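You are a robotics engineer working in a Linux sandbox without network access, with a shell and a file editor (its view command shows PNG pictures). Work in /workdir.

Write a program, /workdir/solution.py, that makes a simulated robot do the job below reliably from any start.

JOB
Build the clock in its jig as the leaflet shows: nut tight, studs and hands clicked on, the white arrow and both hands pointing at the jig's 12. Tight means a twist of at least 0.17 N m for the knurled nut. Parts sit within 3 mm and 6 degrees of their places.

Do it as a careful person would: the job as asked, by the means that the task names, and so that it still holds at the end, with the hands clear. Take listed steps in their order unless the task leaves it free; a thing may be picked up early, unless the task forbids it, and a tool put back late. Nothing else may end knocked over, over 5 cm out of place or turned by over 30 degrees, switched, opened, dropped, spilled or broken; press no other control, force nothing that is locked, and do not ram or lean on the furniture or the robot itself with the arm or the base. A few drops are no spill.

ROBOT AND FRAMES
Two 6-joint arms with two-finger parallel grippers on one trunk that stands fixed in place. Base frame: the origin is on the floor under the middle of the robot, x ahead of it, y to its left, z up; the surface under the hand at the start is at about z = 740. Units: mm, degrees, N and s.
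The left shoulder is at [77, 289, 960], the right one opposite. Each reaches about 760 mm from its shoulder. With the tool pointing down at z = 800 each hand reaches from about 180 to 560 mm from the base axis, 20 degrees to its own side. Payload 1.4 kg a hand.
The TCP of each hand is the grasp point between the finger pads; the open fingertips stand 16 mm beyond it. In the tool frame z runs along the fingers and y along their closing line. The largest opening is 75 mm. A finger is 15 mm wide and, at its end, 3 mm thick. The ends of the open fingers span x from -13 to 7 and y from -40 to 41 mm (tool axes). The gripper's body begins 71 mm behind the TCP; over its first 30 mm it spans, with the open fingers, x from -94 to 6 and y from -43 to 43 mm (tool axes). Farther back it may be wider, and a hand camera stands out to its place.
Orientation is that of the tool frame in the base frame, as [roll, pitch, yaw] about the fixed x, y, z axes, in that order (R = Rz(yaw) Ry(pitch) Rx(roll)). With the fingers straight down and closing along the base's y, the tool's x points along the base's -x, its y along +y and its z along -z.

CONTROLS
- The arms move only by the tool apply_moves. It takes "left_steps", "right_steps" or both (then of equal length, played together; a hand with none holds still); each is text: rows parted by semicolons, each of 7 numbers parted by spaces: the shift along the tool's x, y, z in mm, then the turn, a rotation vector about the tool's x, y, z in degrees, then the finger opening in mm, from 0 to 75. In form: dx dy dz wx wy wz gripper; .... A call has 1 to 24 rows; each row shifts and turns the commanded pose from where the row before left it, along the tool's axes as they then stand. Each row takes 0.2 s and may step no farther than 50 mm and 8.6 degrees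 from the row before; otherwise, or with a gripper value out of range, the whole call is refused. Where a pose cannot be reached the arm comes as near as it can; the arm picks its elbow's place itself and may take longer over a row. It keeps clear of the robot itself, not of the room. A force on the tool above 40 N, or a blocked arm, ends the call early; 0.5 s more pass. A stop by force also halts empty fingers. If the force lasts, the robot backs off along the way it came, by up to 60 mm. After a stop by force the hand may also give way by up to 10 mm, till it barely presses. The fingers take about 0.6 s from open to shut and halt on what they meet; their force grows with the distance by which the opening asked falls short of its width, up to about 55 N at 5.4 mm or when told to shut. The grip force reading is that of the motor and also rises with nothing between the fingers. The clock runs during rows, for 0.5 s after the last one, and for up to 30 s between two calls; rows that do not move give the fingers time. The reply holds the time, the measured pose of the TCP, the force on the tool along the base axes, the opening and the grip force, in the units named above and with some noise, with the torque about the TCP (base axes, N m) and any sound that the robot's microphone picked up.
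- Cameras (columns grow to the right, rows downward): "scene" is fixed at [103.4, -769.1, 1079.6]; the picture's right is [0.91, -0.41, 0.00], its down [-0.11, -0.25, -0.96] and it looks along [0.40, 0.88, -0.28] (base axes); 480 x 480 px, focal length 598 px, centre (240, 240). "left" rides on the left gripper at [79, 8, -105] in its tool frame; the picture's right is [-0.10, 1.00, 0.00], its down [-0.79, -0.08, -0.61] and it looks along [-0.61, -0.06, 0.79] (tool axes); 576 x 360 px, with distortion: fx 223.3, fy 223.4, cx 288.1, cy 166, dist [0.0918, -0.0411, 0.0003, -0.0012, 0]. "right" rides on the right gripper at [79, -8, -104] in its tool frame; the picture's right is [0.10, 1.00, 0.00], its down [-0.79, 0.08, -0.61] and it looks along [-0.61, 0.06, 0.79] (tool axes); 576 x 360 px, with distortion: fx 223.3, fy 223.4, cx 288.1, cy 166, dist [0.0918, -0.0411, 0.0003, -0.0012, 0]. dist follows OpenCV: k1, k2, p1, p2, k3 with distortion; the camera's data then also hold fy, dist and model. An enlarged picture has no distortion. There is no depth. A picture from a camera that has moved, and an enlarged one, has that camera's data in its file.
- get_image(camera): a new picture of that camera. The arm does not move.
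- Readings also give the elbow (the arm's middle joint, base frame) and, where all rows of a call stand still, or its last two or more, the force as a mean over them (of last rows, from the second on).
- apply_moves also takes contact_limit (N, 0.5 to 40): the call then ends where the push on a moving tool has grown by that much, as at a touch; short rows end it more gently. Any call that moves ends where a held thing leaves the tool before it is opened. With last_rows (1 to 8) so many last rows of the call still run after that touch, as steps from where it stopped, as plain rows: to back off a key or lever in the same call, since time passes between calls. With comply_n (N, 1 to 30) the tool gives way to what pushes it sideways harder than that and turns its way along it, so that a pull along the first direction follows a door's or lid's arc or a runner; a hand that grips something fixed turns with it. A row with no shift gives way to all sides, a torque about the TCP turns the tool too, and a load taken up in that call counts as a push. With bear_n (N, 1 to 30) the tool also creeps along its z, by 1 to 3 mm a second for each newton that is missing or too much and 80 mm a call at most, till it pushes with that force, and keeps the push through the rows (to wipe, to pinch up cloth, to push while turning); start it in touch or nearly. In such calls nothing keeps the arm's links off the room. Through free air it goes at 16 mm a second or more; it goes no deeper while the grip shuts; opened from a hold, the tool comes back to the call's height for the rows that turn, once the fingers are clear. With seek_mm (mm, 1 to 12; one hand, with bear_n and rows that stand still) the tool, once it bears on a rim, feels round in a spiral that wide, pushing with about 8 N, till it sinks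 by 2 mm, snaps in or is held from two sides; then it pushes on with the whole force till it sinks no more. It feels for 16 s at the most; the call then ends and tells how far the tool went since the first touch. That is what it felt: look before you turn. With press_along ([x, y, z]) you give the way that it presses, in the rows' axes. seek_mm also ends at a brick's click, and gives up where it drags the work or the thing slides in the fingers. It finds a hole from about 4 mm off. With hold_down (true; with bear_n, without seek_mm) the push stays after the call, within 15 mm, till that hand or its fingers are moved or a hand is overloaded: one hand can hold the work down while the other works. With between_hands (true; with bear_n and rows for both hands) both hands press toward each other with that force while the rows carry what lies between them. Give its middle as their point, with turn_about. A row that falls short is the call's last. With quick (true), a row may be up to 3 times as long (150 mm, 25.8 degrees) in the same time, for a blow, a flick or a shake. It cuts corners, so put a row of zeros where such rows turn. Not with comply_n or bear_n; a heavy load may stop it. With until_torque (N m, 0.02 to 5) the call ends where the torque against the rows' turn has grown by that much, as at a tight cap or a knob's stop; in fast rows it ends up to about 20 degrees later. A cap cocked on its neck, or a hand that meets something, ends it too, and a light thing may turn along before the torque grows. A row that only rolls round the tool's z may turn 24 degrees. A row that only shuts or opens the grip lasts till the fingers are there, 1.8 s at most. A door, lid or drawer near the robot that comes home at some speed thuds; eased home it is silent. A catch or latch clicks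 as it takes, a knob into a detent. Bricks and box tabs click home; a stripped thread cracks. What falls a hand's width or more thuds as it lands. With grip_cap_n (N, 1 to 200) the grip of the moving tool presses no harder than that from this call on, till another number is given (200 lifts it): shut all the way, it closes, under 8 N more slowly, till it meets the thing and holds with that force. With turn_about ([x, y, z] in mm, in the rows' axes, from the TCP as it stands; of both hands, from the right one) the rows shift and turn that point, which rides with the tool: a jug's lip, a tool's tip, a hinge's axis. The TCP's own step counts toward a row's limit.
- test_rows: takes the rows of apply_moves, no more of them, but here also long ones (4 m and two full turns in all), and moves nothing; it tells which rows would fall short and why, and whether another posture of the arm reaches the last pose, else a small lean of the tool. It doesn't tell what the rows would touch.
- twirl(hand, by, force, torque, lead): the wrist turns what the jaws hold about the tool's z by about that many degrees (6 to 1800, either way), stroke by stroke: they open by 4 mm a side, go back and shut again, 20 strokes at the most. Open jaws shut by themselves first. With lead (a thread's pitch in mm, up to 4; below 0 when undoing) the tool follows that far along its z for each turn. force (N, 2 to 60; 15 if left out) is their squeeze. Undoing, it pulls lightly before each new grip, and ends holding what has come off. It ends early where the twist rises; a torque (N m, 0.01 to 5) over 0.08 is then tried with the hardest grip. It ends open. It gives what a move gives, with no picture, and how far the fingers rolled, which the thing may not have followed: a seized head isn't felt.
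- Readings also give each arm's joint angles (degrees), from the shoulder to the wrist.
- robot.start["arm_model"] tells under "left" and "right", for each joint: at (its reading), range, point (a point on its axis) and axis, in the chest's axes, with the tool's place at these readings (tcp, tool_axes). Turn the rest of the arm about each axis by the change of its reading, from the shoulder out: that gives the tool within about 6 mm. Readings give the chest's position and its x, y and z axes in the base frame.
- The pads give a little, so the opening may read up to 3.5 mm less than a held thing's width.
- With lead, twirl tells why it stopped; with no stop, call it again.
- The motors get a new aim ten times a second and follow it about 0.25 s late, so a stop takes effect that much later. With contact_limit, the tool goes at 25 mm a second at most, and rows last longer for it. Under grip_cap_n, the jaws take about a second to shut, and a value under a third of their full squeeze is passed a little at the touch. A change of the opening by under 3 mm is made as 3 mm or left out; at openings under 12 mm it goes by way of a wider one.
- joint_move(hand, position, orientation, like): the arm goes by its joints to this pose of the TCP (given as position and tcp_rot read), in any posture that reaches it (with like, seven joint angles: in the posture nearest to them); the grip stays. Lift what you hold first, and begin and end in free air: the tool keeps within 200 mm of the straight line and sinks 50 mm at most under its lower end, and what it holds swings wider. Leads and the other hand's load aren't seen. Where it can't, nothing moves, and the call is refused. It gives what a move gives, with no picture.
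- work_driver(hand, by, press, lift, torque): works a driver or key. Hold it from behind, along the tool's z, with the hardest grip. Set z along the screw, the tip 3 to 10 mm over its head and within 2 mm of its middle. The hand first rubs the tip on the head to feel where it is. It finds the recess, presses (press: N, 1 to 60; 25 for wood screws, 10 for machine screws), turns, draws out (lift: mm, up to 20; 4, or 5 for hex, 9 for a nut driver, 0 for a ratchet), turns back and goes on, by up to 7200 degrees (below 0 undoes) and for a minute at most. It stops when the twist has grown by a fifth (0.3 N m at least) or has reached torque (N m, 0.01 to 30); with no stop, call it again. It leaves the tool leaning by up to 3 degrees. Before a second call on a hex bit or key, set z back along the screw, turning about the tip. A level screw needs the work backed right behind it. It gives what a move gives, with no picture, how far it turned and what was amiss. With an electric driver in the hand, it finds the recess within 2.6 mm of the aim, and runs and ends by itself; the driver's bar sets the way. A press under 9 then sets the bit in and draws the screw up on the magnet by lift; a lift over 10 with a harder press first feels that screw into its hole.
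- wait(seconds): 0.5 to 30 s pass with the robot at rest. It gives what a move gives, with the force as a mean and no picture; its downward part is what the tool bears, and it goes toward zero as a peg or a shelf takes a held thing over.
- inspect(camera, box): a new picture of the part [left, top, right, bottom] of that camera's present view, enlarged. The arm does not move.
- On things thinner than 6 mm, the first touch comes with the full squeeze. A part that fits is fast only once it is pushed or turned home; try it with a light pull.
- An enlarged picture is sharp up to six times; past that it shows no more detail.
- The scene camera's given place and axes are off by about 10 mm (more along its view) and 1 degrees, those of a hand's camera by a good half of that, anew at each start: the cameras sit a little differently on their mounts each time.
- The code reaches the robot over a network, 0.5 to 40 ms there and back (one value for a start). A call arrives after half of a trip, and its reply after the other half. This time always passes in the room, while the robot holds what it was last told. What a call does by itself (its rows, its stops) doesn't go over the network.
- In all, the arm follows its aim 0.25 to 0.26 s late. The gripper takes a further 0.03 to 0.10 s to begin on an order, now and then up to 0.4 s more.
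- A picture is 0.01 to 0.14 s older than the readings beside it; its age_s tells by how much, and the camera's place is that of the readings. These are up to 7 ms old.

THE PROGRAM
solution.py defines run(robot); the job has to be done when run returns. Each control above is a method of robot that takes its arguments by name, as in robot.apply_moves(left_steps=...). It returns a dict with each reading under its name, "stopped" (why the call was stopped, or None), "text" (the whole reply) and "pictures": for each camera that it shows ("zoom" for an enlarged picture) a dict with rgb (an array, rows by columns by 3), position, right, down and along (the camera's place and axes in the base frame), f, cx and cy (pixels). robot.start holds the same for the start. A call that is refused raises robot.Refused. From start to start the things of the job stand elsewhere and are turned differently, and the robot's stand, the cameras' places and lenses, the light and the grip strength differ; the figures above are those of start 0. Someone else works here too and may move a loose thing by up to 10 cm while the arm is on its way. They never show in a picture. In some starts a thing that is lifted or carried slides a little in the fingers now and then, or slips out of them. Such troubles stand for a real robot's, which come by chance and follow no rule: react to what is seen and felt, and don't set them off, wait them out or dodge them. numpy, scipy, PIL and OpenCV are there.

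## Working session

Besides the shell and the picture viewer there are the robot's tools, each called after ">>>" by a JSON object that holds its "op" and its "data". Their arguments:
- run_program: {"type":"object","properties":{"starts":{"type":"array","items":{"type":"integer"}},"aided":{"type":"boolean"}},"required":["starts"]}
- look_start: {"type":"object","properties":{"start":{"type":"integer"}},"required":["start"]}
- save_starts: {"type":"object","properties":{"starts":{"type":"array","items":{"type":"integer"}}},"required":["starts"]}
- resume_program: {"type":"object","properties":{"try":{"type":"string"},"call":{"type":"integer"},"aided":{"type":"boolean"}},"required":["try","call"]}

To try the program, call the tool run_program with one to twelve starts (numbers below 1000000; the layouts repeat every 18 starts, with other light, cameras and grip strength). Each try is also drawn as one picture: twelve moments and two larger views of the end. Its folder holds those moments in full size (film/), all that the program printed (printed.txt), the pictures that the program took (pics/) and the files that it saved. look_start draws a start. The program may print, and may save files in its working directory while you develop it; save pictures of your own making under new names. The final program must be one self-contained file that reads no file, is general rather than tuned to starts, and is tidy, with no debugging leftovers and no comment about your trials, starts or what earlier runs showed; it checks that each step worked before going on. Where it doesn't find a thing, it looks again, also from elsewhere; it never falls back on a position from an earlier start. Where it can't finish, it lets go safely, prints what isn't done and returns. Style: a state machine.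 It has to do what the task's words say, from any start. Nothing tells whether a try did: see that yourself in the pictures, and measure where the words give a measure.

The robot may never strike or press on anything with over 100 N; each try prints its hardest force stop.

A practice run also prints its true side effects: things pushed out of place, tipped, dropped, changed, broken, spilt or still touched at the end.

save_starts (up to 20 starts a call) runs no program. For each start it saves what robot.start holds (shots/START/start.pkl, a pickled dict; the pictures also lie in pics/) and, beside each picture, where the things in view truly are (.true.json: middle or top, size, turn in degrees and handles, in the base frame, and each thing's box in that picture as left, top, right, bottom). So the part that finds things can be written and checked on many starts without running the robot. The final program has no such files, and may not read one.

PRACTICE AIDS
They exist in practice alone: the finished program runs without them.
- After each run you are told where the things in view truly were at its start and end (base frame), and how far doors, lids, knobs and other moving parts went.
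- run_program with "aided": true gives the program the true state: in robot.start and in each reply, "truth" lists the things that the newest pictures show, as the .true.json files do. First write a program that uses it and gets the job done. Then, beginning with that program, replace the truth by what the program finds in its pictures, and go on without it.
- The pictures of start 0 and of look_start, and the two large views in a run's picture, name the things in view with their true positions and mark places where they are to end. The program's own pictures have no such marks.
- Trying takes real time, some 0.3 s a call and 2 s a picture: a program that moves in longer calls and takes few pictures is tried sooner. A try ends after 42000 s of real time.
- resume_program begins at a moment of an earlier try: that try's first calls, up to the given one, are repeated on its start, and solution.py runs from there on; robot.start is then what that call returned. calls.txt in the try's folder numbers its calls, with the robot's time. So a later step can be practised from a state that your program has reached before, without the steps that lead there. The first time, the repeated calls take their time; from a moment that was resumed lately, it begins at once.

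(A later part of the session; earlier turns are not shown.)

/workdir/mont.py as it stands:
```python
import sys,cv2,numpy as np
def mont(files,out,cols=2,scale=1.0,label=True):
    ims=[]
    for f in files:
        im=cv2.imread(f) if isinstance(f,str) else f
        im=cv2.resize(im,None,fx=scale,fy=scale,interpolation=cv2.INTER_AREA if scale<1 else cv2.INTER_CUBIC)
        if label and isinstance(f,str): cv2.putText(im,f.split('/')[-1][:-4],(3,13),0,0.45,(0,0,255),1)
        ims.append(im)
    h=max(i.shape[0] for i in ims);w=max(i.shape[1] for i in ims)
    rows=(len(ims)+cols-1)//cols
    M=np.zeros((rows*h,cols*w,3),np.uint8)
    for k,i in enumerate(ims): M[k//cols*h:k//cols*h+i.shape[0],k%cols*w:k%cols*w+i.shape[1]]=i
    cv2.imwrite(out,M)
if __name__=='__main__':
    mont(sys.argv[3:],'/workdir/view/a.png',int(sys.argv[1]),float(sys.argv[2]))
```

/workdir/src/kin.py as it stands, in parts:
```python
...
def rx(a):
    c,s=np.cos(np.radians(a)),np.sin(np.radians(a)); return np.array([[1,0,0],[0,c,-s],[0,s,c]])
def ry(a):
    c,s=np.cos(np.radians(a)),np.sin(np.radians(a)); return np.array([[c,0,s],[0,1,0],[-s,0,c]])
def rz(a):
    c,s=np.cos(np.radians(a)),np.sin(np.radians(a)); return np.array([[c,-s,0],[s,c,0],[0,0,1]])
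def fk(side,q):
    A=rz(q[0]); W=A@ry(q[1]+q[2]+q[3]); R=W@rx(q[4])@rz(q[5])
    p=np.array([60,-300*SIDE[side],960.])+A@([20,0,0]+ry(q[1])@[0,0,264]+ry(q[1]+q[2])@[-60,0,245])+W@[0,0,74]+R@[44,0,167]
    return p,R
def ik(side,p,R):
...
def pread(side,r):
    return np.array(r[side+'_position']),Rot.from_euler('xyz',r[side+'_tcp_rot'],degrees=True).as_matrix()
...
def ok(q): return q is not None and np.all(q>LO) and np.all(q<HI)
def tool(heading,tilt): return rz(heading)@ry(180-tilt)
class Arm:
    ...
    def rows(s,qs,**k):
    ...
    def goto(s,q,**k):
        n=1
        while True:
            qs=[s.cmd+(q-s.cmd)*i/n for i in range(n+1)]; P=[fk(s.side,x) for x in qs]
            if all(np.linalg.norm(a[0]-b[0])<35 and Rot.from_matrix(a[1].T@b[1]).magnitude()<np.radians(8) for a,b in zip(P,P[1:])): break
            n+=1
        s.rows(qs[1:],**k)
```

View /workdir/view/a.png

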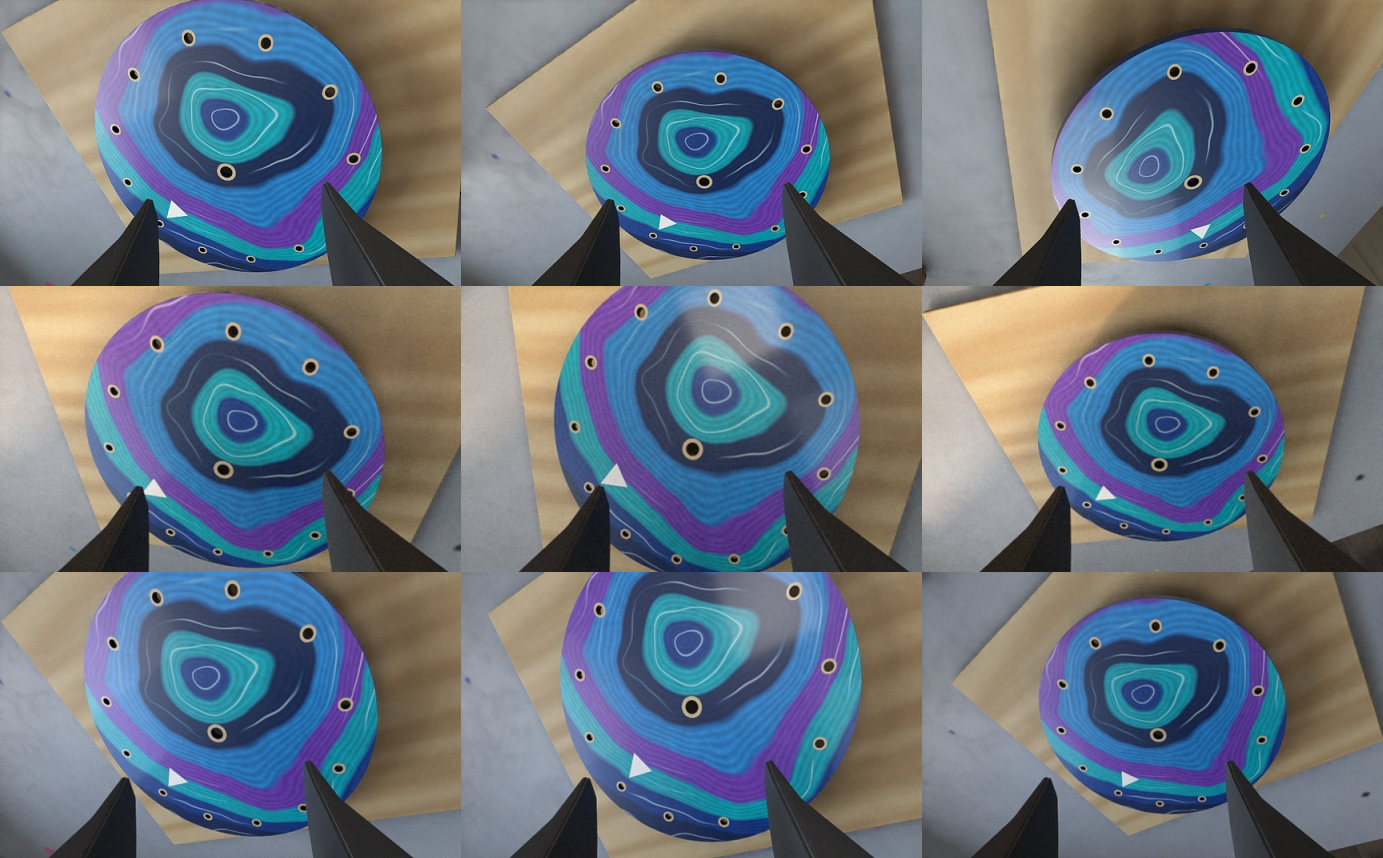

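```bash
cd /workdir; sed -i 's/\[44,0,167\]/[44,0,166.3]/g' src/kin.py; cat > exp/a1.py <<'E'
import sys,glob; sys.path.insert(0,'/workdir/src')
from kin import *
np.set_printoptions(precision=2,suppress=True,linewidth=200)
def rings(rgb):
    f=rgb.astype(np.float32); up=3
    w=cv2.resize(cv2.GaussianBlur(f[...,0],(0,0),0.5),None,fx=up,fy=up,interpolation=cv2.INTER_CUBIC)
    b=cv2.resize(cv2.GaussianBlur(f[...,2],(0,0),0.5),None,fx=up,fy=up,interpolation=cv2.INTER_CUBIC)
    m=((w>0.8*b)&(w>75)).astype(np.uint8)
    cs,h=cv2.findContours(m,cv2.RETR_CCOMP,cv2.CHAIN_APPROX_NONE); out=[]
    for c,hh in zip(cs,h[0]):
        if hh[3]>=0 and 40<cv2.contourArea(c)<4000:
            e=cv2.fitEllipse(c); x,y=(np.array(e[0])+.5)/up-.5
            if abs(cv2.contourArea(c)/(np.pi*e[1][0]*e[1][1]/4)-1)<.05 and f[int(y),int(x)].max()<70: out.append((x,y,e[1][1]/up))
    return np.array(out)
def K(p): return np.array([[p['f'],0,p['cx']-.5],[0,p['f'],p['cy']-.5],[0,0,1]])
def data(f):
    face,log=pickle.load(open(f,'rb')); c=np.array(face['centre'])+[0,0,3]; out=[]
    ang=np.radians(face['yaw']+30*np.arange(12)); M=np.vstack([c+84*np.c_[np.cos(ang),np.sin(ang),0*ang],c])
    for i,l in enumerate(log):
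        p=l['pic']; d=rings(p['rgb'])
        if len(d)<8: continue
        Rc=np.c_[p['right'],p['down'],p['along']]; X=(M-p['position'])@Rc; uv=(X/X[:,2:])@K(p).T; uv=uv[:,:2]
        best=max(((np.exp(-np.linalg.norm(uv[:,None]+(b[:2]-a)-d[None,:,:2],axis=2).min(1)**2/200).sum(),tuple(b[:2]-a)) for a in uv for b in d))
        D=np.linalg.norm(uv[:,None]+best[1]-d[None,:,:2],axis=2); j=D.argmin(1); k=(D.min(1)<22)
        if k.sum()<8: continue
        _,rv,tv=cv2.solvePnP(M[k]-c,d[j[k],:2].copy(),K(p),None)
        e=cv2.projectPoints(M[k]-c,rv,tv,K(p),None)[0][:,0]-d[j[k],:2]
        if np.abs(e).max()>1: continue
        Rw=cv2.Rodrigues(rv)[0].T; pw=c-Rw@tv[:,0]
        pr,Rr=pread('left',l['r']); q=ik('left',pr,Rr)
        out.append(dict(i=i,M=M[k],uv=d[j[k],:2],K=K(p),q=l['q'],qk=q,cmd=l['cmd'],prev=log[i-1]['cmd'],Rw=Rw,pw=pw,Rc=Rc,pc=p['position'],e=e.std(),Rm=Rr.T@Rc,pm=Rr.T@(p['position']-pr)))
    return c,out
def torques(q):
    def pts(q):
        A=rz(q[0]); W=A@ry(q[1]+q[2]+q[3]); R=W@rx(q[4])@rz(q[5])
        e=A@ry(q[1])@[0,0,264]; w=e+A@ry(q[1]+q[2])@[-60,0,245]; j5=w+W@[0,0,74]
        return 9.81e-3*(1.4*e/2+1.0*(e+w)/2+0.45*(w+W@[0,0,50])+0.4*(j5+R@[0,0,35])+0.7*(j5+R@[0,0,90]))[2]
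    return np.array([(pts(q+d)-pts(q-d))/np.radians(.2) for d in np.eye(6)*.1])
if __name__=='__main__':
  for f in sorted(glob.glob('runs/004*/log.pkl')):
    c,D=data(f); print(f,len(D),'pnp px',np.mean([d['e'] for d in D]).round(2),'raw pos',np.mean([d['pw']-d['pc'] for d in D],0),np.std([d['pw']-d['pc'] for d in D],0),'ang',np.mean([np.degrees(Rot.from_matrix(d['Rw']@d['Rc'].T).magnitude()) for d in D]).round(2))
    Rm=Rot.from_matrix([d['Rm'] for d in D]).mean().as_matrix(); pm=np.mean([d['pm'] for d in D],0); print(' mount',pm,np.std([d['pm'] for d in D],0))
    for d in D: d['tau']=torques(d['q']); d['dir']=np.sign(d['cmd']-d['prev'])*(d['i']%2)
    def model(x,d):
        q=d['q']+x[:6]+x[15:21]*d['tau']+x[21:27]*d['dir']+x[27:33]*np.tanh(d['tau']/.05)+x[33:39]*(d['q']-[0,30,80,50,0,0])/100
        p,R=fk('left',q); return p+R@(pm+x[6:9])+x[12:15],R@Rot.from_rotvec(x[9:12],degrees=True).as_matrix()@Rm
    for name,idx in [('off',list(range(15))),('+flex',list(range(21))),('+dir',list(range(27))),('+gsign',list(range(33))),('+scale',list(range(39)))]:
        def res(y):
            x=np.zeros(39); x[idx]=y; o=[y*.02]
            for d in D:
                p,R=model(x,d); X=(d['M']-p)@R; o.append((((X/X[:,2:])@d['K'].T)[:,:2]-d['uv']).ravel())
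            return np.concatenate(o)
        s=least_squares(res,np.zeros(len(idx))); x=np.zeros(39); x[idx]=s.x
        E=[]
        for d in D:
            p,R=model(x,d); E.append([*(p+R@[0,0,140]-d['pw']-d['Rw']@[0,0,140]),*Rot.from_matrix(R@d['Rw'].T).as_rotvec(degrees=True)])
        print(' ',name,'rms px %.2f'%s.fun.std(),'tip err',np.std(E,0))
        if name in('off','+gsign','+scale'): print('     off',x[:6],'mount',x[6:12],'base',x[12:15],'\n     flex',x[15:21],'dir',x[21:27],'gs',x[27:33],'sc',x[33:])
E
python3 exp/a1.py
```

```text
runs/004_start0/log.pkl 42 pnp px 0.05 raw pos [ 3.66 -5.16  5.8 ] [1.88 1.31 2.98] ang 4.01
 mount [  78.53    7.92 -104.62] [0.39 0.67 0.22]
  off rms px 1.32 tip err [0.59 0.93 0.5  0.14 0.19 0.12]
     off [-0.07  0.49 -0.23  4.1   0.58 -0.23] mount [ 1.27 -0.41 -7.15  0.2  -0.44  1.05] base [15.43  1.81 -1.52] 
     flex [0. 0. 0. 0. 0. 0.] dir [0. 0. 0. 0. 0. 0.] gs [0. 0. 0. 0. 0. 0.] sc [0. 0. 0. 0. 0. 0.]
  +flex rms px 1.29 tip err [0.6  0.8  0.48 0.09 0.19 0.12]
  +dir rms px 0.79 tip err [0.49 0.45 0.36 0.08 0.15 0.07]
  +gsign rms px 0.75 tip err [0.47 0.41 0.35 0.1  0.15 0.06]
     off [-0.13 -0.4  -0.22  4.39  0.56 -0.38] mount [ 1.2  -0.6  -6.11  0.15 -0.48  1.13] base [16.74  2.84 -4.51] 
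     flex [ 0.   -0.07 -0.06 -0.26 -0.3  -0.  ] dir [-0.18 -0.09 -0.02 -0.04 -0.05 -0.03] gs [-0.    0.4   0.22 -0.11 -0.1   0.  ] sc [0. 0. 0. 0. 0. 0.]
  +scale rms px 0.70 tip err [0.56 0.43 0.31 0.08 0.17 0.09]
     off [-0.21  0.99  0.16  3.41  0.58 -0.52] mount [ 1.5  -0.7  -6.92  0.08 -0.58  1.23] base [18.23  3.98 -2.43] 
     flex [-0.    0.37 -0.11 -0.65  0.02  0.  ] dir [-0.18 -0.1  -0.03 -0.05 -0.05 -0.03] gs [ 0.   -2.21 -0.16 -0.13 -0.11  0.  ] sc [ 0.14  4.79 -0.79  0.38 -0.19  0.1 ]
runs/004_start11/log.pkl 38 pnp px 0.06 raw pos [ 4.95 -5.44 -2.42] [4.86 3.76 3.56] ang 5.26
 mount [  79.55    7.12 -104.88] [0.58 0.34 0.31]
  off rms px 1.25 tip err [0.77 0.82 0.66 0.15 0.22 0.14]
     off [-1.05  0.44  1.35  2.29 -3.06  2.48] mount [-3.72 -0.12  0.42  0.43 -0.54 -0.39] base [16.36 -4.53  1.81] 
     flex [0. 0. 0. 0. 0. 0.] dir [0. 0. 0. 0. 0. 0.] gs [0. 0. 0. 0. 0. 0.] sc [0. 0. 0. 0. 0. 0.]
  +flex rms px 1.07 tip err [0.61 0.68 0.7  0.14 0.2  0.14]
  +dir rms px 0.98 tip err [0.61 0.56 0.69 0.15 0.22 0.11]
  +gsign rms px 0.95 tip err [0.57 0.56 0.65 0.17 0.21 0.11]
     off [-1.04 -0.33  0.03  2.75 -3.13  2.17] mount [-3.57  0.61  3.31  0.44 -0.61 -0.07] base [16.58 -5.05  1.25] 
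     flex [ 0.   -0.09 -0.2  -0.36 -0.38 -0.  ] dir [-0.12 -0.02  0.02 -0.01 -0.03 -0.05] gs [ 0.    0.33 -0.03 -0.04 -0.06  0.  ] sc [0. 0. 0. 0. 0. 0.]
  +scale rms px 0.91 tip err [0.54 0.55 0.64 0.2  0.2  0.12]
     off [-0.9  -0.15 -0.35  3.59 -3.16  1.91] mount [-3.58  1.01  1.78  0.44 -0.63  0.1 ] base [15.36 -5.56 -3.82] 
     flex [ 0.   -0.04 -0.24  0.12 -4.8   0.  ] dir [-0.12 -0.02  0.02 -0.01 -0.03 -0.04] gs [-0.    0.15  0.35 -0.05 -0.04  0.  ] sc [-0.63 -0.26 -0.75 -1.43  5.72 -0.18]
runs/004_start4/log.pkl 40 pnp px 0.05 raw pos [-3.45  4.08 -0.55] [2.98 2.18 2.81] ang 1.79
 mount [  78.68    7.52 -104.7 ] [0.35 0.5  0.21]
  off rms px 1.21 tip err [0.7  0.87 0.73 0.2  0.17 0.18]
     off [1.07 0.07 0.37 0.57 1.59 2.91] mount [ 1.77  2.34 -1.02  0.14 -0.81 -1.95] base [ 7.11 -1.88  0.18] 
     flex [0. 0. 0. 0. 0. 0.] dir [0. 0. 0. 0. 0. 0.] gs [0. 0. 0. 0. 0. 0.] sc [0. 0. 0. 0. 0. 0.]
  +flex rms px 1.14 tip err [0.52 0.97 0.73 0.28 0.18 0.17]
  +dir rms px 0.83 tip err [0.38 0.63 0.59 0.2  0.12 0.09]
  +gsign rms px 0.74 tip err [0.38 0.61 0.58 0.2  0.1  0.09]
     off [ 0.86 -0.33  0.01  0.93  1.57  2.57] mount [ 1.47  2.14  1.64 -0.05 -0.85 -1.82] base [ 5.9  -1.33 -1.19] 
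     flex [-0.   -0.05  0.   -0.28 -0.37  0.  ] dir [-0.16 -0.03 -0.   -0.04 -0.03 -0.05] gs [ 0.    0.33 -0.01 -0.12 -0.07  0.  ] sc [0. 0. 0. 0. 0. 0.]
  +scale rms px 0.72 tip err [0.41 0.67 0.54 0.25 0.11 0.09]
     off [ 0.89 -0.57  0.55 -0.    1.58  2.63] mount [ 1.81  2.12  2.52 -0.02 -0.92 -1.89] base [ 5.3  -1.52  3.31] 
     flex [ 0.   -0.14  0.15 -0.87 -0.87  0.  ] dir [-0.17 -0.03  0.01 -0.04 -0.03 -0.06] gs [ 0.    0.57 -0.55 -0.13 -0.07  0.  ] sc [-0.15 -1.26  0.37  1.5   0.45 -0.04]
```

```bash
cd /workdir; cat > exp/a2.py <<'E'
import sys; sys.path.insert(0,'/workdir/exp')
from a1 import *
for f in sorted(glob.glob('runs/004*/log.pkl')):
    c,D=data(f); _,log=pickle.load(open(f,'rb'))
    print(f,'fk-read',np.mean([fk('left',l['q'])[0]-l['r']['left_position'] for l in log],0),np.std([fk('left',l['q'])[0]-l['r']['left_position'] for l in log],0))
    A=np.vstack([np.c_[pread('left',l['r'])[1],np.eye(3)] for l in log]); b=np.concatenate([l['pic']['position']-l['r']['left_position'] for l in log]); s=np.linalg.lstsq(A,b)[0]; print(' mount tool/world',s,(A@s-b).std())
    Rm=Rot.from_matrix([d['Rm'] for d in D]).mean().as_matrix(); pm=s[:3]; print(' Rm std',Rot.from_matrix([d['Rm']@Rm.T for d in D]).as_rotvec(degrees=True).std(0),Rm.ravel().round(4).tolist())
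    for d in D:
        pr,Rr=pread('left',log[d['i']]['r']); q0=d['q']
        d['q']=least_squares(lambda q:np.r_[(q-q0)/.04,(fk('left',q)[0]-pr)/.1,Rot.from_matrix(fk('left',q)[1]@Rr.T).as_rotvec(degrees=True)/.04],q0).x
        d['tau']=torques(d['q']); d['dir']=np.sign(d['cmd']-d['prev'])*(d['i']%2); d['dir2']=np.sign(d['cmd']-d['prev'])*(1-d['i']%2)
    G=dict(off=6,mp=3,mr=3,base=3,flex=6,dir=6,dir2=6,gs=6,rad=1,btilt=2,link=4,foc=1,sin=6,cos=6)
    def fk2(q,l):
        A=rz(q[0]); W=A@ry(q[1]+q[2]+q[3]); R=W@rx(q[4])@rz(q[5])
        return A@([20+l[0],l[3],0]+ry(q[1])@[0,0,264+l[1]]+ry(q[1]+q[2])@[-60,0,245+l[2]])+W@[0,0,74]+R@[44,0,166.3],R
    def model(x,d):
        q=d['q']+x['off']+x['flex']*d['tau']+x['dir']*d['dir']+x['dir2']*d['dir2']+x['gs']*np.tanh(d['tau']/.05)*[0,0,0,1,1,0]+x['sin']*np.sin(np.radians(d['q']))+x['cos']*np.cos(np.radians(d['q']))
        p,R=fk2(q,x['link']); B=Rot.from_rotvec([*x['btilt'],0],degrees=True).as_matrix(); p=B@p+[60,300,960]; R=B@R
        return p+R@(pm+x['mp'])+x['base'],R@Rot.from_rotvec(x['mr'],degrees=True).as_matrix()@Rm
    b=['off','mp','mr','flex','dir','gs','rad']
    for use in [b,b+['base'],b+['base','btilt'],b+['base','btilt','dir2'],b+['base','btilt','dir2','link','foc'],b+['base','btilt','dir2','sin','cos']]:
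        def un(y):
            x={k:np.zeros(n) for k,n in G.items()};i=0
            for k in use: x[k]=y[i:i+G[k]]; i+=G[k]
            return x
        def res(y):
            x=un(y); o=[y*.05,x['mr']*.5]
            for d in D:
                p,R=model(x,d); X=(c+(d['M']-c)*(1+x['rad']/84)-p)@R; X[:,:2]*=1+x['foc']/100; o.append((((X/X[:,2:])@d['K'].T)[:,:2]-d['uv']).ravel())
            return np.concatenate(o)
        s=least_squares(res,np.zeros(sum(G[k] for k in use))); x=un(s.x)
        print('  rms %.2f'%s.fun.std(),' '.join(f'{k}{x[k]}' for k in use).replace('  ',' ').replace('  ',' '))
E
python3 exp/a2.py
```

```text
runs/004_start0/log.pkl fk-read [ 0.    0.03 -0.04] [0.22 0.24 0.26]
 mount tool/world [  79.24    7.71 -104.98    0.85    0.73   -0.05] 0.15000646735210407
 Rm std [0.04 0.04 0.03] [-0.097, -0.7873, -0.6089, 0.9953, -0.0765, -0.0596, 0.0004, -0.6119, 0.791]
  rms 1.03 off[-0.55 4.47 -1.21 3.79 0.64 0.35] mp[ 2.59 -3.23 -11. ] mr[-0.03 -0.12 0.08] flex[-0. 0.23 0.36 -0.47 1.7 -0. ] dir[-0.18 -0.09 -0.03 -0.02 -0.05 -0.15] gs[-0. -0. -0. -0.26 -0.07 0. ] rad[2.73]
  rms 0.60 off[ 0.1 0.17 -0.23 4.02 0.57 0.89] mp[ 1.68 -2.98 -6.42] mr[ 0.1 -0.56 0.08] flex[-0. -0.01 0.01 -0.21 -0.08 0. ] dir[-0.19 -0.08 -0.01 -0.02 -0.07 -0.04] gs[-0. -0. -0. -0.17 -0.1 -0. ] rad[0.61] base[15.49 0.56 -1.8 ]
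  rms 0.59 off[ 0.07 1.7 -0.79 3.98 0.57 0.88] mp[ 1.13 -3.16 -4.84] mr[ 0.06 -0.53 0.08] flex[-0. 0. -0.03 -0.35 -0.71 -0. ] dir[-0.2 -0.08 -0.01 -0.02 -0.08 -0.03] gs[ 0. -0. 0. -0.17 -0.1 0. ] rad[0.37] base[13.66 0.4 -1.32] btilt[ 0.36 -1.1 ]
  rms 0.54 off[ 0.16 1.16 -0.78 4.08 0.56 0.98] mp[ 1.03 -3.15 -5.1 ] mr[ 0.06 -0.54 0.08] flex[ 0. -0.02 -0.06 -0.29 -0.58 -0. ] dir[-0.2 -0.08 -0.01 -0.02 -0.07 -0.03] gs[ 0. 0. -0. -0.13 -0.12 0. ] rad[0.23] base[14.86 0.12 -2.32] btilt[ 0.26 -0.96] dir2[-0.02 -0.05 -0.04 -0.05 0.01 0.03]
  rms 0.53 off[ 0.14 1.41 -1.32 4.36 0.66 0.93] mp[ 2.91 -3.21 -5.07] mr[ 0.02 -0.56 0.08] flex[-0. 0.01 -0.06 -0.14 -0.34 0. ] dir[-0.2 -0.08 -0.01 -0.03 -0.07 -0.03] gs[ 0. -0. 0. -0.14 -0.12 0. ] rad[1.44] base[10.14 -2.71 -1.4 ] btilt[ 0.23 -0.64] dir2[-0.01 -0.05 -0.04 -0.05 0.01 0.03] link[-1.65 4.18 3.35 1.17] foc[0.02]
  rms 0.51 off[0.85 0.52 1.17 2.79 1.29 1.09] mp[ 2.88 -3.01 -5.98] mr[ 0.08 -0.55 0.08] flex[ 0. -0.29 0.46 -1.5 0.26 0. ] dir[-0.2 -0.08 -0.01 -0.04 -0.08 -0.03] gs[-0. 0. -0. -0.1 -0.12 -0. ] rad[1.43] base[11.92 -1.82 2.56] btilt[ 0.05 -0.45] dir2[-0.02 -0.04 -0.03 -0.06 0.01 0.02] sin[-0.09 -2.02 0.23 1.58 -0.24 -0.01] cos[-0.64 -0.82 -1.03 -0.89 -0.76 -0.05]
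runs/004_start11/log.pkl fk-read [0.01 0.06 0.02] [0.21 0.23 0.22]
 mount tool/world [  79.26    7.76 -104.75    0.4    -0.9     0.11] 0.16460153765550672
 Rm std [0.04 0.03 0.03] [-0.0983, -0.7866, -0.6096, 0.9952, -0.0779, -0.06, -0.0003, -0.6126, 0.7904]
  rms 1.54 off[-3.25 2.63 0.78 3.05 -3.12 0.26] mp[-2.24 -0.34 -2.17] mr[ 0.1 -0.15 0.01] flex[ 0. 0.18 0.37 -0.16 1.15 -0. ] dir[-0.14 0.08 0.14 0.08 -0.05 -0.09] gs[ 0. -0. -0. -0.17 0.04 -0. ] rad[2.29]
  rms 0.74 off[-1.01 -0.23 0.26 2.88 -3.15 2.13] mp[-3.25 0.23 3.42] mr[ 0.43 -0.59 0.01] flex[-0. -0.06 -0.1 -0.31 -0.19 0. ] dir[-0.12 -0. 0.02 -0.02 -0.02 -0.03] gs[-0. -0. 0. -0.08 -0.07 0. ] rad[0.] base[15.98 -5.89 0.85]
  rms 0.61 off[-1.12 0.88 -0.16 2.9 -3.17 2.1 ] mp[-3.18 -0.64 3.94] mr[ 0.2 -0.6 0.03] flex[-0. -0.03 -0.11 -0.34 -0.62 0. ] dir[-0.14 -0.01 0.02 -0.03 -0.04 -0.05] gs[-0. 0. 0. -0.09 -0.06 0. ] rad[0.15] base[12.91 -4.85 1.17] btilt[-0.18 -0.94]
  rms 0.57 off[-1.08 0.95 -0.39 2.85 -3.15 2.13] mp[-3.2 -0.84 4.83] mr[ 0.17 -0.64 0.03] flex[ 0. -0.03 -0.16 -0.36 -0.87 0. ] dir[-0.13 -0.01 0.02 -0.03 -0.03 -0.05] gs[ 0. -0. 0. -0.09 -0.05 0. ] rad[-0.01] base[12.98 -4.89 1.95] btilt[-0.14 -1. ] dir2[-0.02 0.01 0.08 0.09 0.03 -0.01]
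  rms 0.56 off[-1.12 0.62 0.37 2.93 -3.16 2.1 ] mp[-2.6 -0.79 4.87] mr[ 0.16 -0.66 0.03] flex[ 0. -0.05 -0.04 -0.51 -1.02 0. ] dir[-0.13 -0.01 0.03 -0.03 -0.03 -0.05] gs[-0. 0. -0. -0.08 -0.05 0. ] rad[0.12] base[12.4 -5.04 0.9 ] btilt[-0.13 -1.01] dir2[-0.02 0.01 0.1 0.11 0.03 -0.01] link[ 2.66 0.64 -1.33 -0.19] foc[0.26]
  rms 0.52 off[-0.83 -0.3 -0.03 2.04 -3.29 2.12] mp[-2.61 -0.86 4.97] mr[ 0.17 -0.73 0.04] flex[-0. -0.09 -0.07 -0.68 -1.26 0. ] dir[-0.15 -0.01 0.03 -0.03 -0.05 -0.05] gs[-0. 0. 0. -0.01 -0.05 0. ] rad[0.12] base[12.83 -4.91 1.69] btilt[-0.22 -0.79] dir2[-0.02 0.02 0.11 0.14 0.04 -0.01] sin[-0.19 -0.4 -0.12 0.83 0.31 -0.01] cos[-0.21 0.83 0.14 0.6 0.15 -0.02]
runs/004_start4/log.pkl fk-read [ 0.03 -0.02  0.01] [0.21 0.23 0.25]
 mount tool/world [  79.22    7.77 -104.88    0.81    0.26    0.02] 0.17032478237120433
 Rm std [0.04 0.04 0.04] [-0.0982, -0.7866, -0.6096, 0.9952, -0.0775, -0.0604, 0.0002, -0.6126, 0.7904]
  rms 0.75 off[ 0.28 0.52 -0.35 0.81 1.61 0.36] mp[0.97 5.35 0.09] mr[-0.13 -0.7 -0.11] flex[ 0. 0.02 0.07 -0.32 0.1 -0. ] dir[-0.19 -0.03 0.01 -0.02 -0.06 -0.08] gs[ 0. 0. 0. -0.12 -0.05 0. ] rad[0.81]
  rms 0.64 off[ 0.8 -1.18 0.11 0.84 1.6 0.79] mp[ 0.11 5.67 -0.01] mr[-0. -0.76 -0.11] flex[ 0. -0.09 -0.05 -0.16 -0.26 -0. ] dir[-0.16 -0.03 0. -0.03 -0.03 -0.06] gs[-0. -0. 0. -0.11 -0.06 -0. ] rad[0.01] base[ 6.6 -0.21 -2.57]
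  rms 0.52 off[ 0.76 0.56 -0.5 0.83 1.57 0.85] mp[-0.15 4.73 1.15] mr[-0.24 -0.74 -0.09] flex[-0. -0.05 -0.07 -0.27 -0.83 -0. ] dir[-0.16 -0.04 -0. -0.04 -0.03 -0.05] gs[ 0. 0. -0. -0.12 -0.05 0. ] rad[-0.01] base[ 3.25 0.04 -2.2 ] btilt[ 0.07 -1.25]
  rms 0.52 off[ 0.74 0.46 -0.51 0.84 1.57 0.84] mp[-0.09 4.72 0.92] mr[-0.25 -0.76 -0.09] flex[-0. -0.05 -0.07 -0.24 -0.77 0. ] dir[-0.17 -0.04 -0. -0.04 -0.04 -0.05] gs[-0. 0. -0. -0.12 -0.04 0. ] rad[0.] base[ 3.34 0.19 -2.32] btilt[ 0.01 -1.17] dir2[-0.03 0.01 0.01 0.01 -0.05 -0.01]
  rms 0.51 off[ 0.72 0.48 -0.41 1.08 1.57 0.82] mp[1.95 4.92 3.01] mr[-0.25 -0.76 -0.09] flex[-0. -0.06 -0.04 -0.28 -1.06 -0. ] dir[-0.17 -0.04 -0. -0.04 -0.04 -0.05] gs[ 0. 0. -0. -0.11 -0.03 -0. ] rad[1.38] base[-3.41 -3.74 -0.25] btilt[ 0.17 -1.42] dir2[-0.03 0.01 0.01 0.01 -0.04 -0.01] link[2.51 4.32 3.9 0. ] foc[0.03]
  rms 0.50 off[ 1.19 -0.14 0.01 0.16 1.92 0.79] mp[0.31 4.78 1.89] mr[-0.24 -0.78 -0.09] flex[ 0. -0.09 -0.03 -0.61 1.86 0. ] dir[-0.17 -0.03 0. -0.03 -0.03 -0.04] gs[-0. -0. 0. -0.11 -0.03 0. ] rad[0.21] base[ 2.19 -0.36 1.27] btilt[ 0.08 -1.31] dir2[-0.03 0.01 0.01 0. -0.06 -0.02] sin[-0.23 -0.01 -0.31 0.46 -2.15 -0.01] cos[-0.41 0.87 -0.16 -0.25 -0.37 0.06]
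```

```bash
cd /workdir
cat > exp/e2.py <<'E'
def run(robot):
    rng=np.random.default_rng(0); log=[]
    T={t['name']:t for t in robot.start['truth']}
    amp=np.array([.7,1.2,.9,1.6,1.4,1.4])
    def snap(A,tag,target=None,zoom=1.8):
        u,v=288,100
        if target is not None:
            p=robot.get_image(camera=A.side)['pictures'][A.side]; X=(target-p['position'])@np.c_[p['right'],p['down'],p['along']]
            u,v=288+223*X[0]/X[2],166+223*X[1]/X[2]
        w,h=288/zoom,180/zoom; u=np.clip(u,w,576-w); v=np.clip(v,h,360-h)
        pic=robot.inspect(camera=A.side,box=[u-w,v-h,u+w,v+h])['pictures']['zoom']
        log.append(dict(side=A.side,tag=tag,cmd=A.cmd,q=A.q,r={k:v for k,v in A.r.items() if k.startswith(('left','right'))},pic=pic))
    def go(A,q):
        A.goto(q); A.rows([q+amp*(-1)**i*(1-i/8) for i in range(9)])
    def views(A,c,n,tag,dist,zoom=None,zmin=840,tl=(-25,40)):
        k=0
        for _ in range(3000):
            R=tool(rng.uniform(-120,120),rng.uniform(*tl))@rx(rng.uniform(-20,20)*(zoom is None))
            cam=c-R@np.array([-.35,0,.94])*rng.uniform(*dist); p=cam-R@[79,0,-105]; q=ik(A.side,p,R)
            if not ok(q) or p[2]<zmin or p[0]<230: continue
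            go(A,q); snap(A,tag,None if zoom is None else c,zoom or 1.8); k+=1
            if k==n: break
    L=Arm(robot,'left'); A=Arm(robot,'right')
    views(L,np.array(T['poured clock face']['centre']),12,'face',(220,330))
    go(L,ik('left',np.array([300,400,950.]),tool(0,0)))
    w=np.array(T['brass washer']['centre']); rack=w+[27,122,0]
    views(A,rack,14,'rack',(200,300))
    views(A,w,2,'washer',(170,190),5,810); views(A,w+[65,0,0],2,'gasket',(170,190),5,810)
    views(A,w+[160,20,0],4,'hands',(170,190),3,810); views(A,np.array(T['knurled nut']['centre']),2,'nut',(170,200),6,810)
    views(A,np.array(T['clock movement']['centre']),4,'mov',(180,220),3.5,840)
    for t in robot.start['truth']:
        if 'stud' in t['name'] and t['centre'][0]>260: views(A,np.array(t['centre']),1,'stud',(180,200),6,810)
    go(A,ik('right',np.array([300,-300,950.]),tool(0,0)))
    j=np.array(T['clock jig']['centre'])
    views(L,j,6,'jig',(240,330)); views(L,j,4,'nest',(180,220),3)
    go(L,ik('left',np.array([300,300,950.]),tool(0,0)))
    for g in (75,30,0):
        L.gap=g; A.gap=g; L.rows([L.cmd]*4); A.rows([A.cmd]*4)
        for B in (L,A):
            for box in ([208,100,368,200],[240,125,336,185]):
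                log.append(dict(side=B.side,tag='fingers',q=B.q,r={k:v for k,v in B.r.items() if k.startswith(('left','right'))},pic=robot.inspect(camera=B.side,box=box)['pictures']['zoom']))
    L.gap=30;A.gap=75
    go(A,ik('right',np.array([380,-130,1020.]),tool(80,70)))
    for h in (0,-90):
        go(L,ik('left',np.array([380,60,900.]),tool(h,0)))
        snap(A,'side',np.array([380,60,920.]),4);snap(A,'side',np.array([380,60,960.]),1.5); log[-1]['ql']=L.q; log[-2]['ql']=L.q
    pickle.dump((robot.start['truth'],log),open('log.pkl','wb'))
E
cat src/kin.py exp/e2.py > solution.py
```

```text
(no output)
```

>>> {"op": "run_program", "data": {"starts": [11], "aided": true}}

```text
start 11: the program crashed; ended at 298 s after 222 calls; force stops 0; side effects: none; picture: runs/005_start11/film.png
truly, at the start (base frame, mm): clock jig middle [418.0, 140.0, 764.0], turned -90.0 degrees; clock movement middle [440.0, -55.0, 777.0], turned -9.0 degrees; rubber gasket middle [313.0, -276.0, 759.0], turned -89.0 degrees; poured clock face middle [369.0, 503.0, 782.0], turned -93.0 degrees; brass washer middle [248.0, -278.0, 758.0], turned -89.0 degrees; knurled nut middle [415.0, -147.0, 754.0], turned -13.0 degrees; quarter stud middle [200.0, -62.0, 757.0], turned -65.0 degrees; hour stud middle [272.0, -133.0, 759.0], turned -89.0 degrees; hour stud middle [317.0, -176.0, 759.0], turned -89.0 degrees; quarter stud middle [193.0, -254.0, 748.0], turned 29.0 degrees; hour stud middle [290.0, -27.0, 746.0], turned 146.0 degrees; hour stud middle [192.0, 46.0, 746.0], turned 169.0 degrees; quarter stud middle [273.0, -177.0, 759.0], turned -89.0 degrees; hour stud middle [318.0, -220.0, 759.0], turned -89.0 degrees; hour stud middle [274.0, 19.0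, 746.0], turned -139.0 degrees; quarter stud middle [316.0, -132.0, 759.0], turned -89.0 degrees
truly, at the end (base frame, mm): clock jig middle [418.0, 140.0, 764.0], turned -90.0 degrees; clock movement middle [440.0, -55.0, 777.0], turned -9.0 degrees; rubber gasket middle [313.0, -276.0, 759.0], turned -89.0 degrees; poured clock face middle [369.0, 503.0, 782.0], turned -93.0 degrees; brass washer middle [248.0, -278.0, 758.0], turned -89.0 degrees; knurled nut middle [415.0, -147.0, 754.0], turned -13.0 degrees; quarter stud middle [200.0, -62.0, 757.0], turned -65.0 degrees; hour stud middle [272.0, -133.0, 759.0], turned -89.0 degrees; hour stud middle [317.0, -176.0, 759.0], turned -89.0 degrees; quarter stud middle [193.0, -254.0, 748.0], turned 29.0 degrees; hour stud middle [290.0, -27.0, 746.0], turned 146.0 degrees; hour stud middle [192.0, 46.0, 746.0], turned 169.0 degrees; quarter stud middle [273.0, -177.0, 759.0], turned -89.0 degrees; hour stud middle [318.0, -220.0, 759.0], turned -89.0 degrees; hour stud middle [274.0, 19.0, 746.0], turned -139.0 degrees; quarter stud middle [316.0, -132.0, 759.0], turned -89.0 degrees
Traceback (most recent call last):
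  File "solution.py", line 97, in run
    go(A,ik('right',np.array([380,-130,1020.]),tool(80,70)))
    ~~^^^^^^^^^^^^^^^^^^^^^^^^^^^^^^^^^^^^^^^^^^^^^^^^^^^^^^
  File "solution.py", line 68, in go
    A.goto(q); A.rows([q+amp*(-1)**i*(1-i/8) for i in range(9)])
               ~~~~~~^^^^^^^^^^^^^^^^^^^^^^^^^^^^^^^^^^^^^^^^^^^
  File "solution.py", line 45, in rows
    s.r=s.robot.apply_moves(**{s.side+'_steps':';'.join(out[i:i+24])},**k)
        ~~~~~~~~~~~~~~~~~~~^^^^^^^^^^^^^^^^^^^^^^^^^^^^^^^^^^^^^^^^^^^^^^^
Refused: row 2 steps farther than a row can; nothing moved
```

```bash
cd /workdir; python3 - <<'E'
import sys,glob; sys.path.insert(0,'/workdir/src')
from kin import *
from mont import mont
T,log=pickle.load(open('runs/005_start11/log.pkl','rb'))
print([(i,l['tag']) for i,l in enumerate(log) if i==0 or log[i-1]['tag']!=l['tag']])
g=lambda t:[l['pic']['rgb'][:,:,::-1] for l in log if l['tag'] in t]
mont(g(['side'])+g(['fingers'])[0:1]+g(['fingers'])[4:6]+g(['fingers'])[8:10],'view/a.png',3,0.9)
mont(g(['washer','gasket','hands','nut','mov','stud'])[:20],'view/b.png',4,0.65)
E
```

```text
Traceback (most recent call last):
  File "<stdin>", line 4, in <module>
FileNotFoundError: [Errno 2] No such file or directory: 'runs/005_start11/log.pkl'
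```

View /workdir/view/a.png

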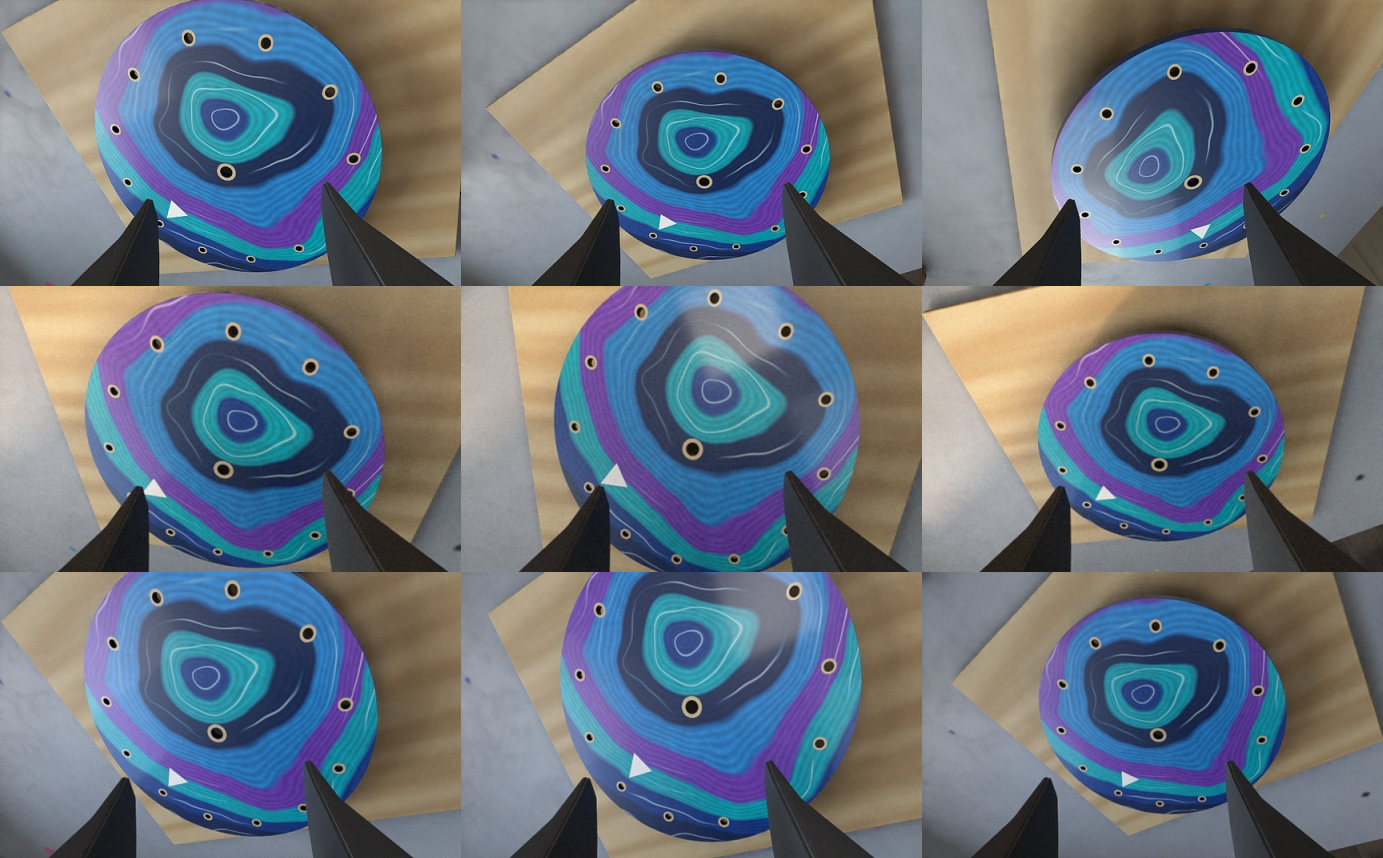

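View /workdir/view/b.png

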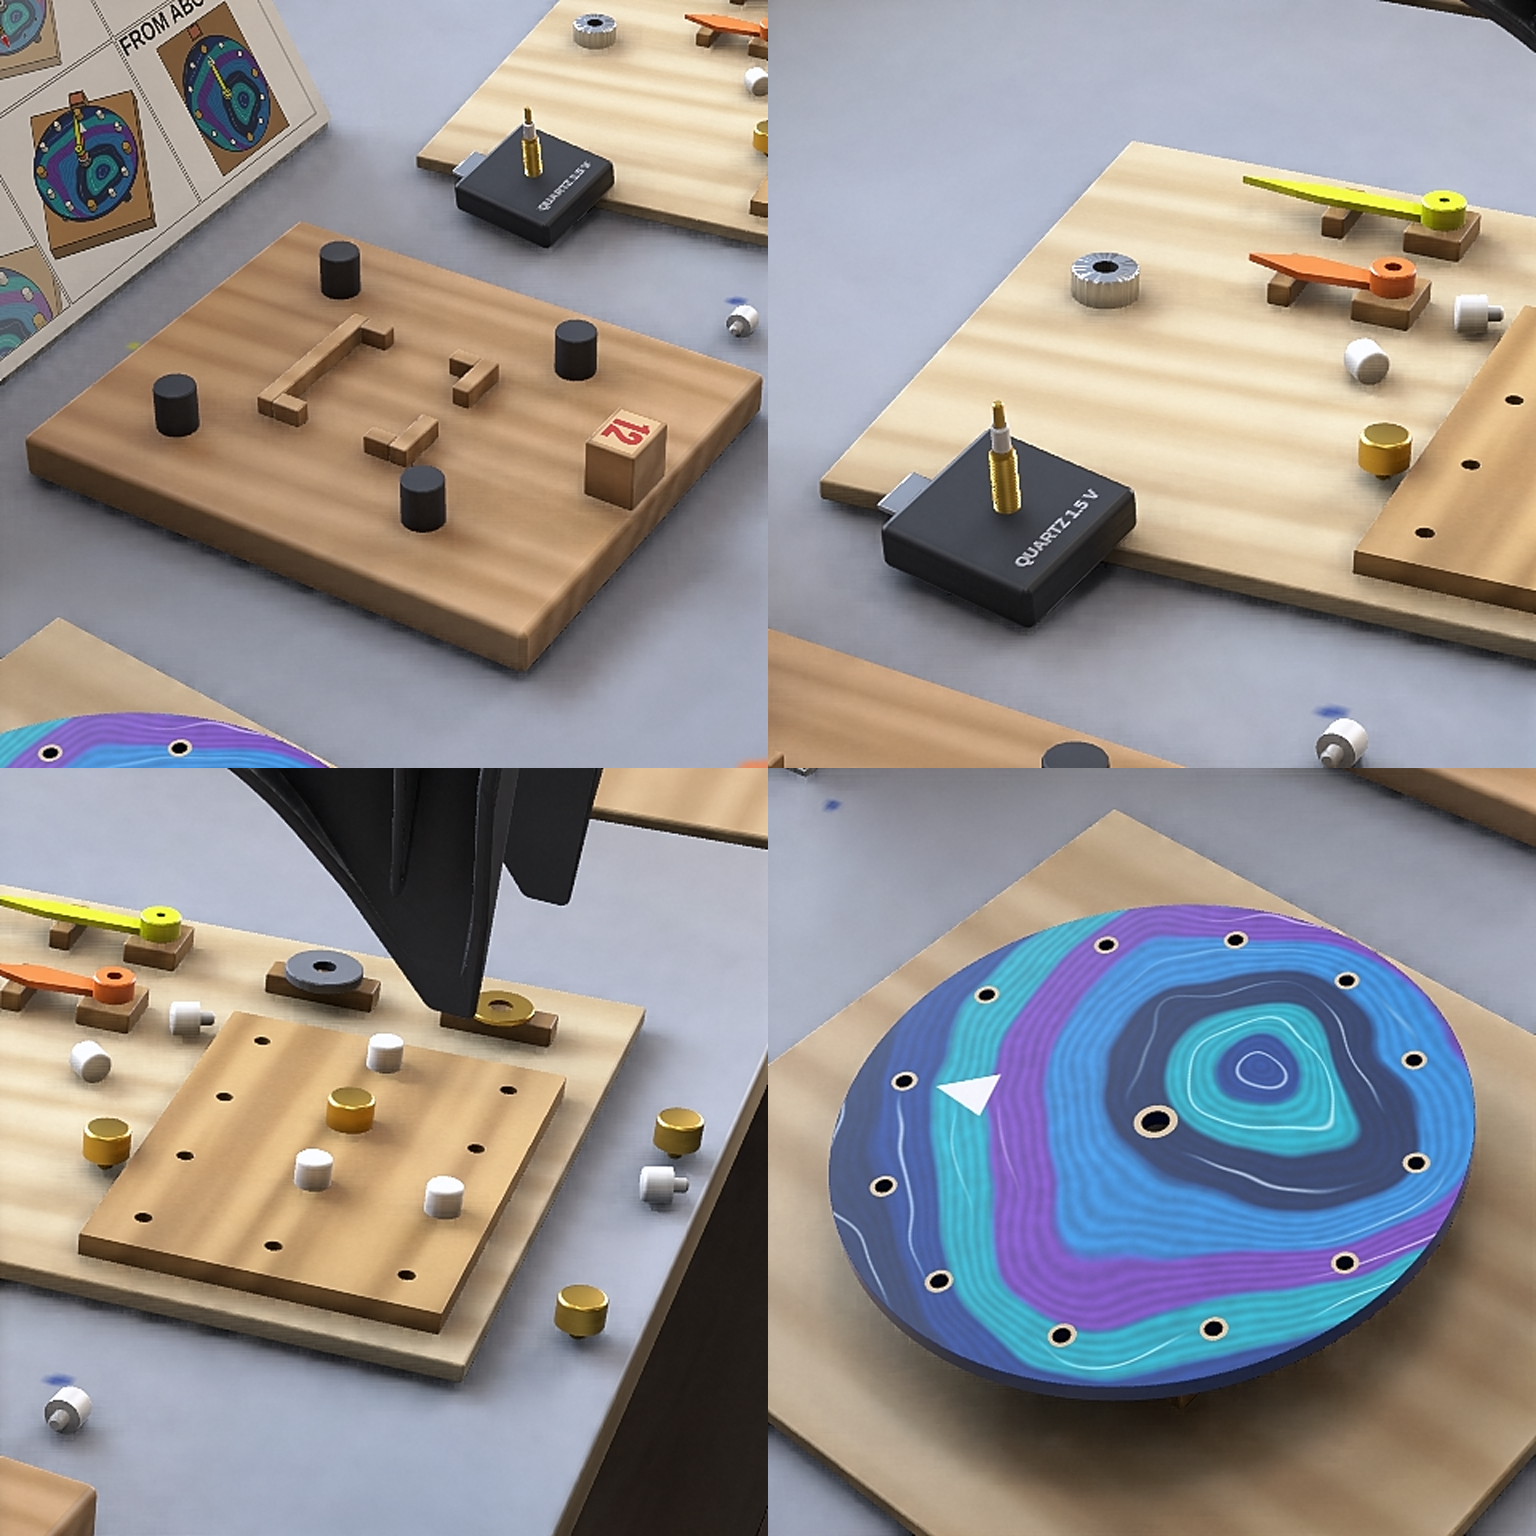

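```bash
cd /workdir; sed -i 's/amp=np.array(\[.7,1.2,.9,1.6,1.4,1.4\])/amp=np.array([.7,1.2,-.9,1.6,1.4,1.4])/' exp/e2.py; sed -i "s/^    L.gap=30;A.gap=75/    pickle.dump((robot.start['truth'],log),open('log.pkl','wb')); L.gap=30;A.gap=75/" exp/e2.py; cat src/kin.py exp/e2.py > solution.py
```

```text
(no output)
```

>>> {"op": "run_program", "data": {"starts": [11], "aided": true}}

```text
start 11: the program ran to its end; ended at 310 s after 234 calls; force stops 0; side effects: none; picture: runs/006_start11/film.png
truly, at the start (base frame, mm): clock jig middle [418.0, 140.0, 764.0], turned -90.0 degrees; clock movement middle [440.0, -55.0, 777.0], turned -9.0 degrees; rubber gasket middle [313.0, -276.0, 759.0], turned -89.0 degrees; poured clock face middle [369.0, 503.0, 782.0], turned -93.0 degrees; brass washer middle [248.0, -278.0, 758.0], turned -89.0 degrees; knurled nut middle [415.0, -147.0, 754.0], turned -13.0 degrees; quarter stud middle [200.0, -62.0, 757.0], turned -65.0 degrees; hour stud middle [272.0, -133.0, 759.0], turned -89.0 degrees; hour stud middle [317.0, -176.0, 759.0], turned -89.0 degrees; quarter stud middle [193.0, -254.0, 748.0], turned 29.0 degrees; hour stud middle [290.0, -27.0, 746.0], turned 146.0 degrees; hour stud middle [192.0, 46.0, 746.0], turned 169.0 degrees; quarter stud middle [273.0, -177.0, 759.0], turned -89.0 degrees; hour stud middle [318.0, -220.0, 759.0], turned -89.0 degrees; hour stud middle [274.0, 19.0, 746.0], turned -139.0 degrees; quarter stud middle [316.0, -132.0, 759.0], turned -89.0 degrees
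truly, at the end (base frame, mm): clock jig middle [418.0, 140.0, 764.0], turned -90.0 degrees; clock movement middle [440.0, -55.0, 777.0], turned -9.0 degrees; rubber gasket middle [313.0, -276.0, 759.0], turned -89.0 degrees; poured clock face middle [369.0, 503.0, 782.0], turned -93.0 degrees; brass washer middle [248.0, -278.0, 758.0], turned -89.0 degrees; knurled nut middle [415.0, -147.0, 754.0], turned -13.0 degrees; quarter stud middle [200.0, -62.0, 757.0], turned -65.0 degrees; hour stud middle [272.0, -133.0, 759.0], turned -89.0 degrees; hour stud middle [317.0, -176.0, 759.0], turned -89.0 degrees; quarter stud middle [193.0, -254.0, 748.0], turned 29.0 degrees; hour stud middle [290.0, -27.0, 746.0], turned 146.0 degrees; hour stud middle [192.0, 46.0, 746.0], turned 169.0 degrees; quarter stud middle [273.0, -177.0, 759.0], turned -89.0 degrees; hour stud middle [318.0, -220.0, 759.0], turned -89.0 degrees; hour stud middle [274.0, 19.0, 746.0], turned -139.0 degrees; quarter stud middle [316.0, -132.0, 759.0], turned -89.0 degrees
```

```bash
cd /workdir; rm view/a.png view/b.png; python3 - <<'E'
import sys,glob; sys.path.insert(0,'/workdir/src')
from kin import *
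from mont import mont
T,log=pickle.load(open('runs/006_start11/log.pkl','rb'))
print([(i,l['tag']) for i,l in enumerate(log) if i==0 or log[i-1]['tag']!=l['tag']])
g=lambda t:[l['pic']['rgb'][:,:,::-1] for l in log if l['tag'] in t]
mont(g(['side'])+g(['fingers'])[0:1]+g(['fingers'])[4:6]+g(['fingers'])[8:10],'view/a.png',3,0.9)
mont(g(['washer','gasket','hands','nut','mov','stud'])[:20],'view/b.png',4,0.65)
E
```

```text
[(0, 'face'), (12, 'rack'), (26, 'washer'), (28, 'gasket'), (30, 'hands'), (34, 'nut'), (36, 'mov'), (40, 'stud'), (47, 'jig'), (53, 'nest'), (57, 'fingers'), (69, 'side')]
```

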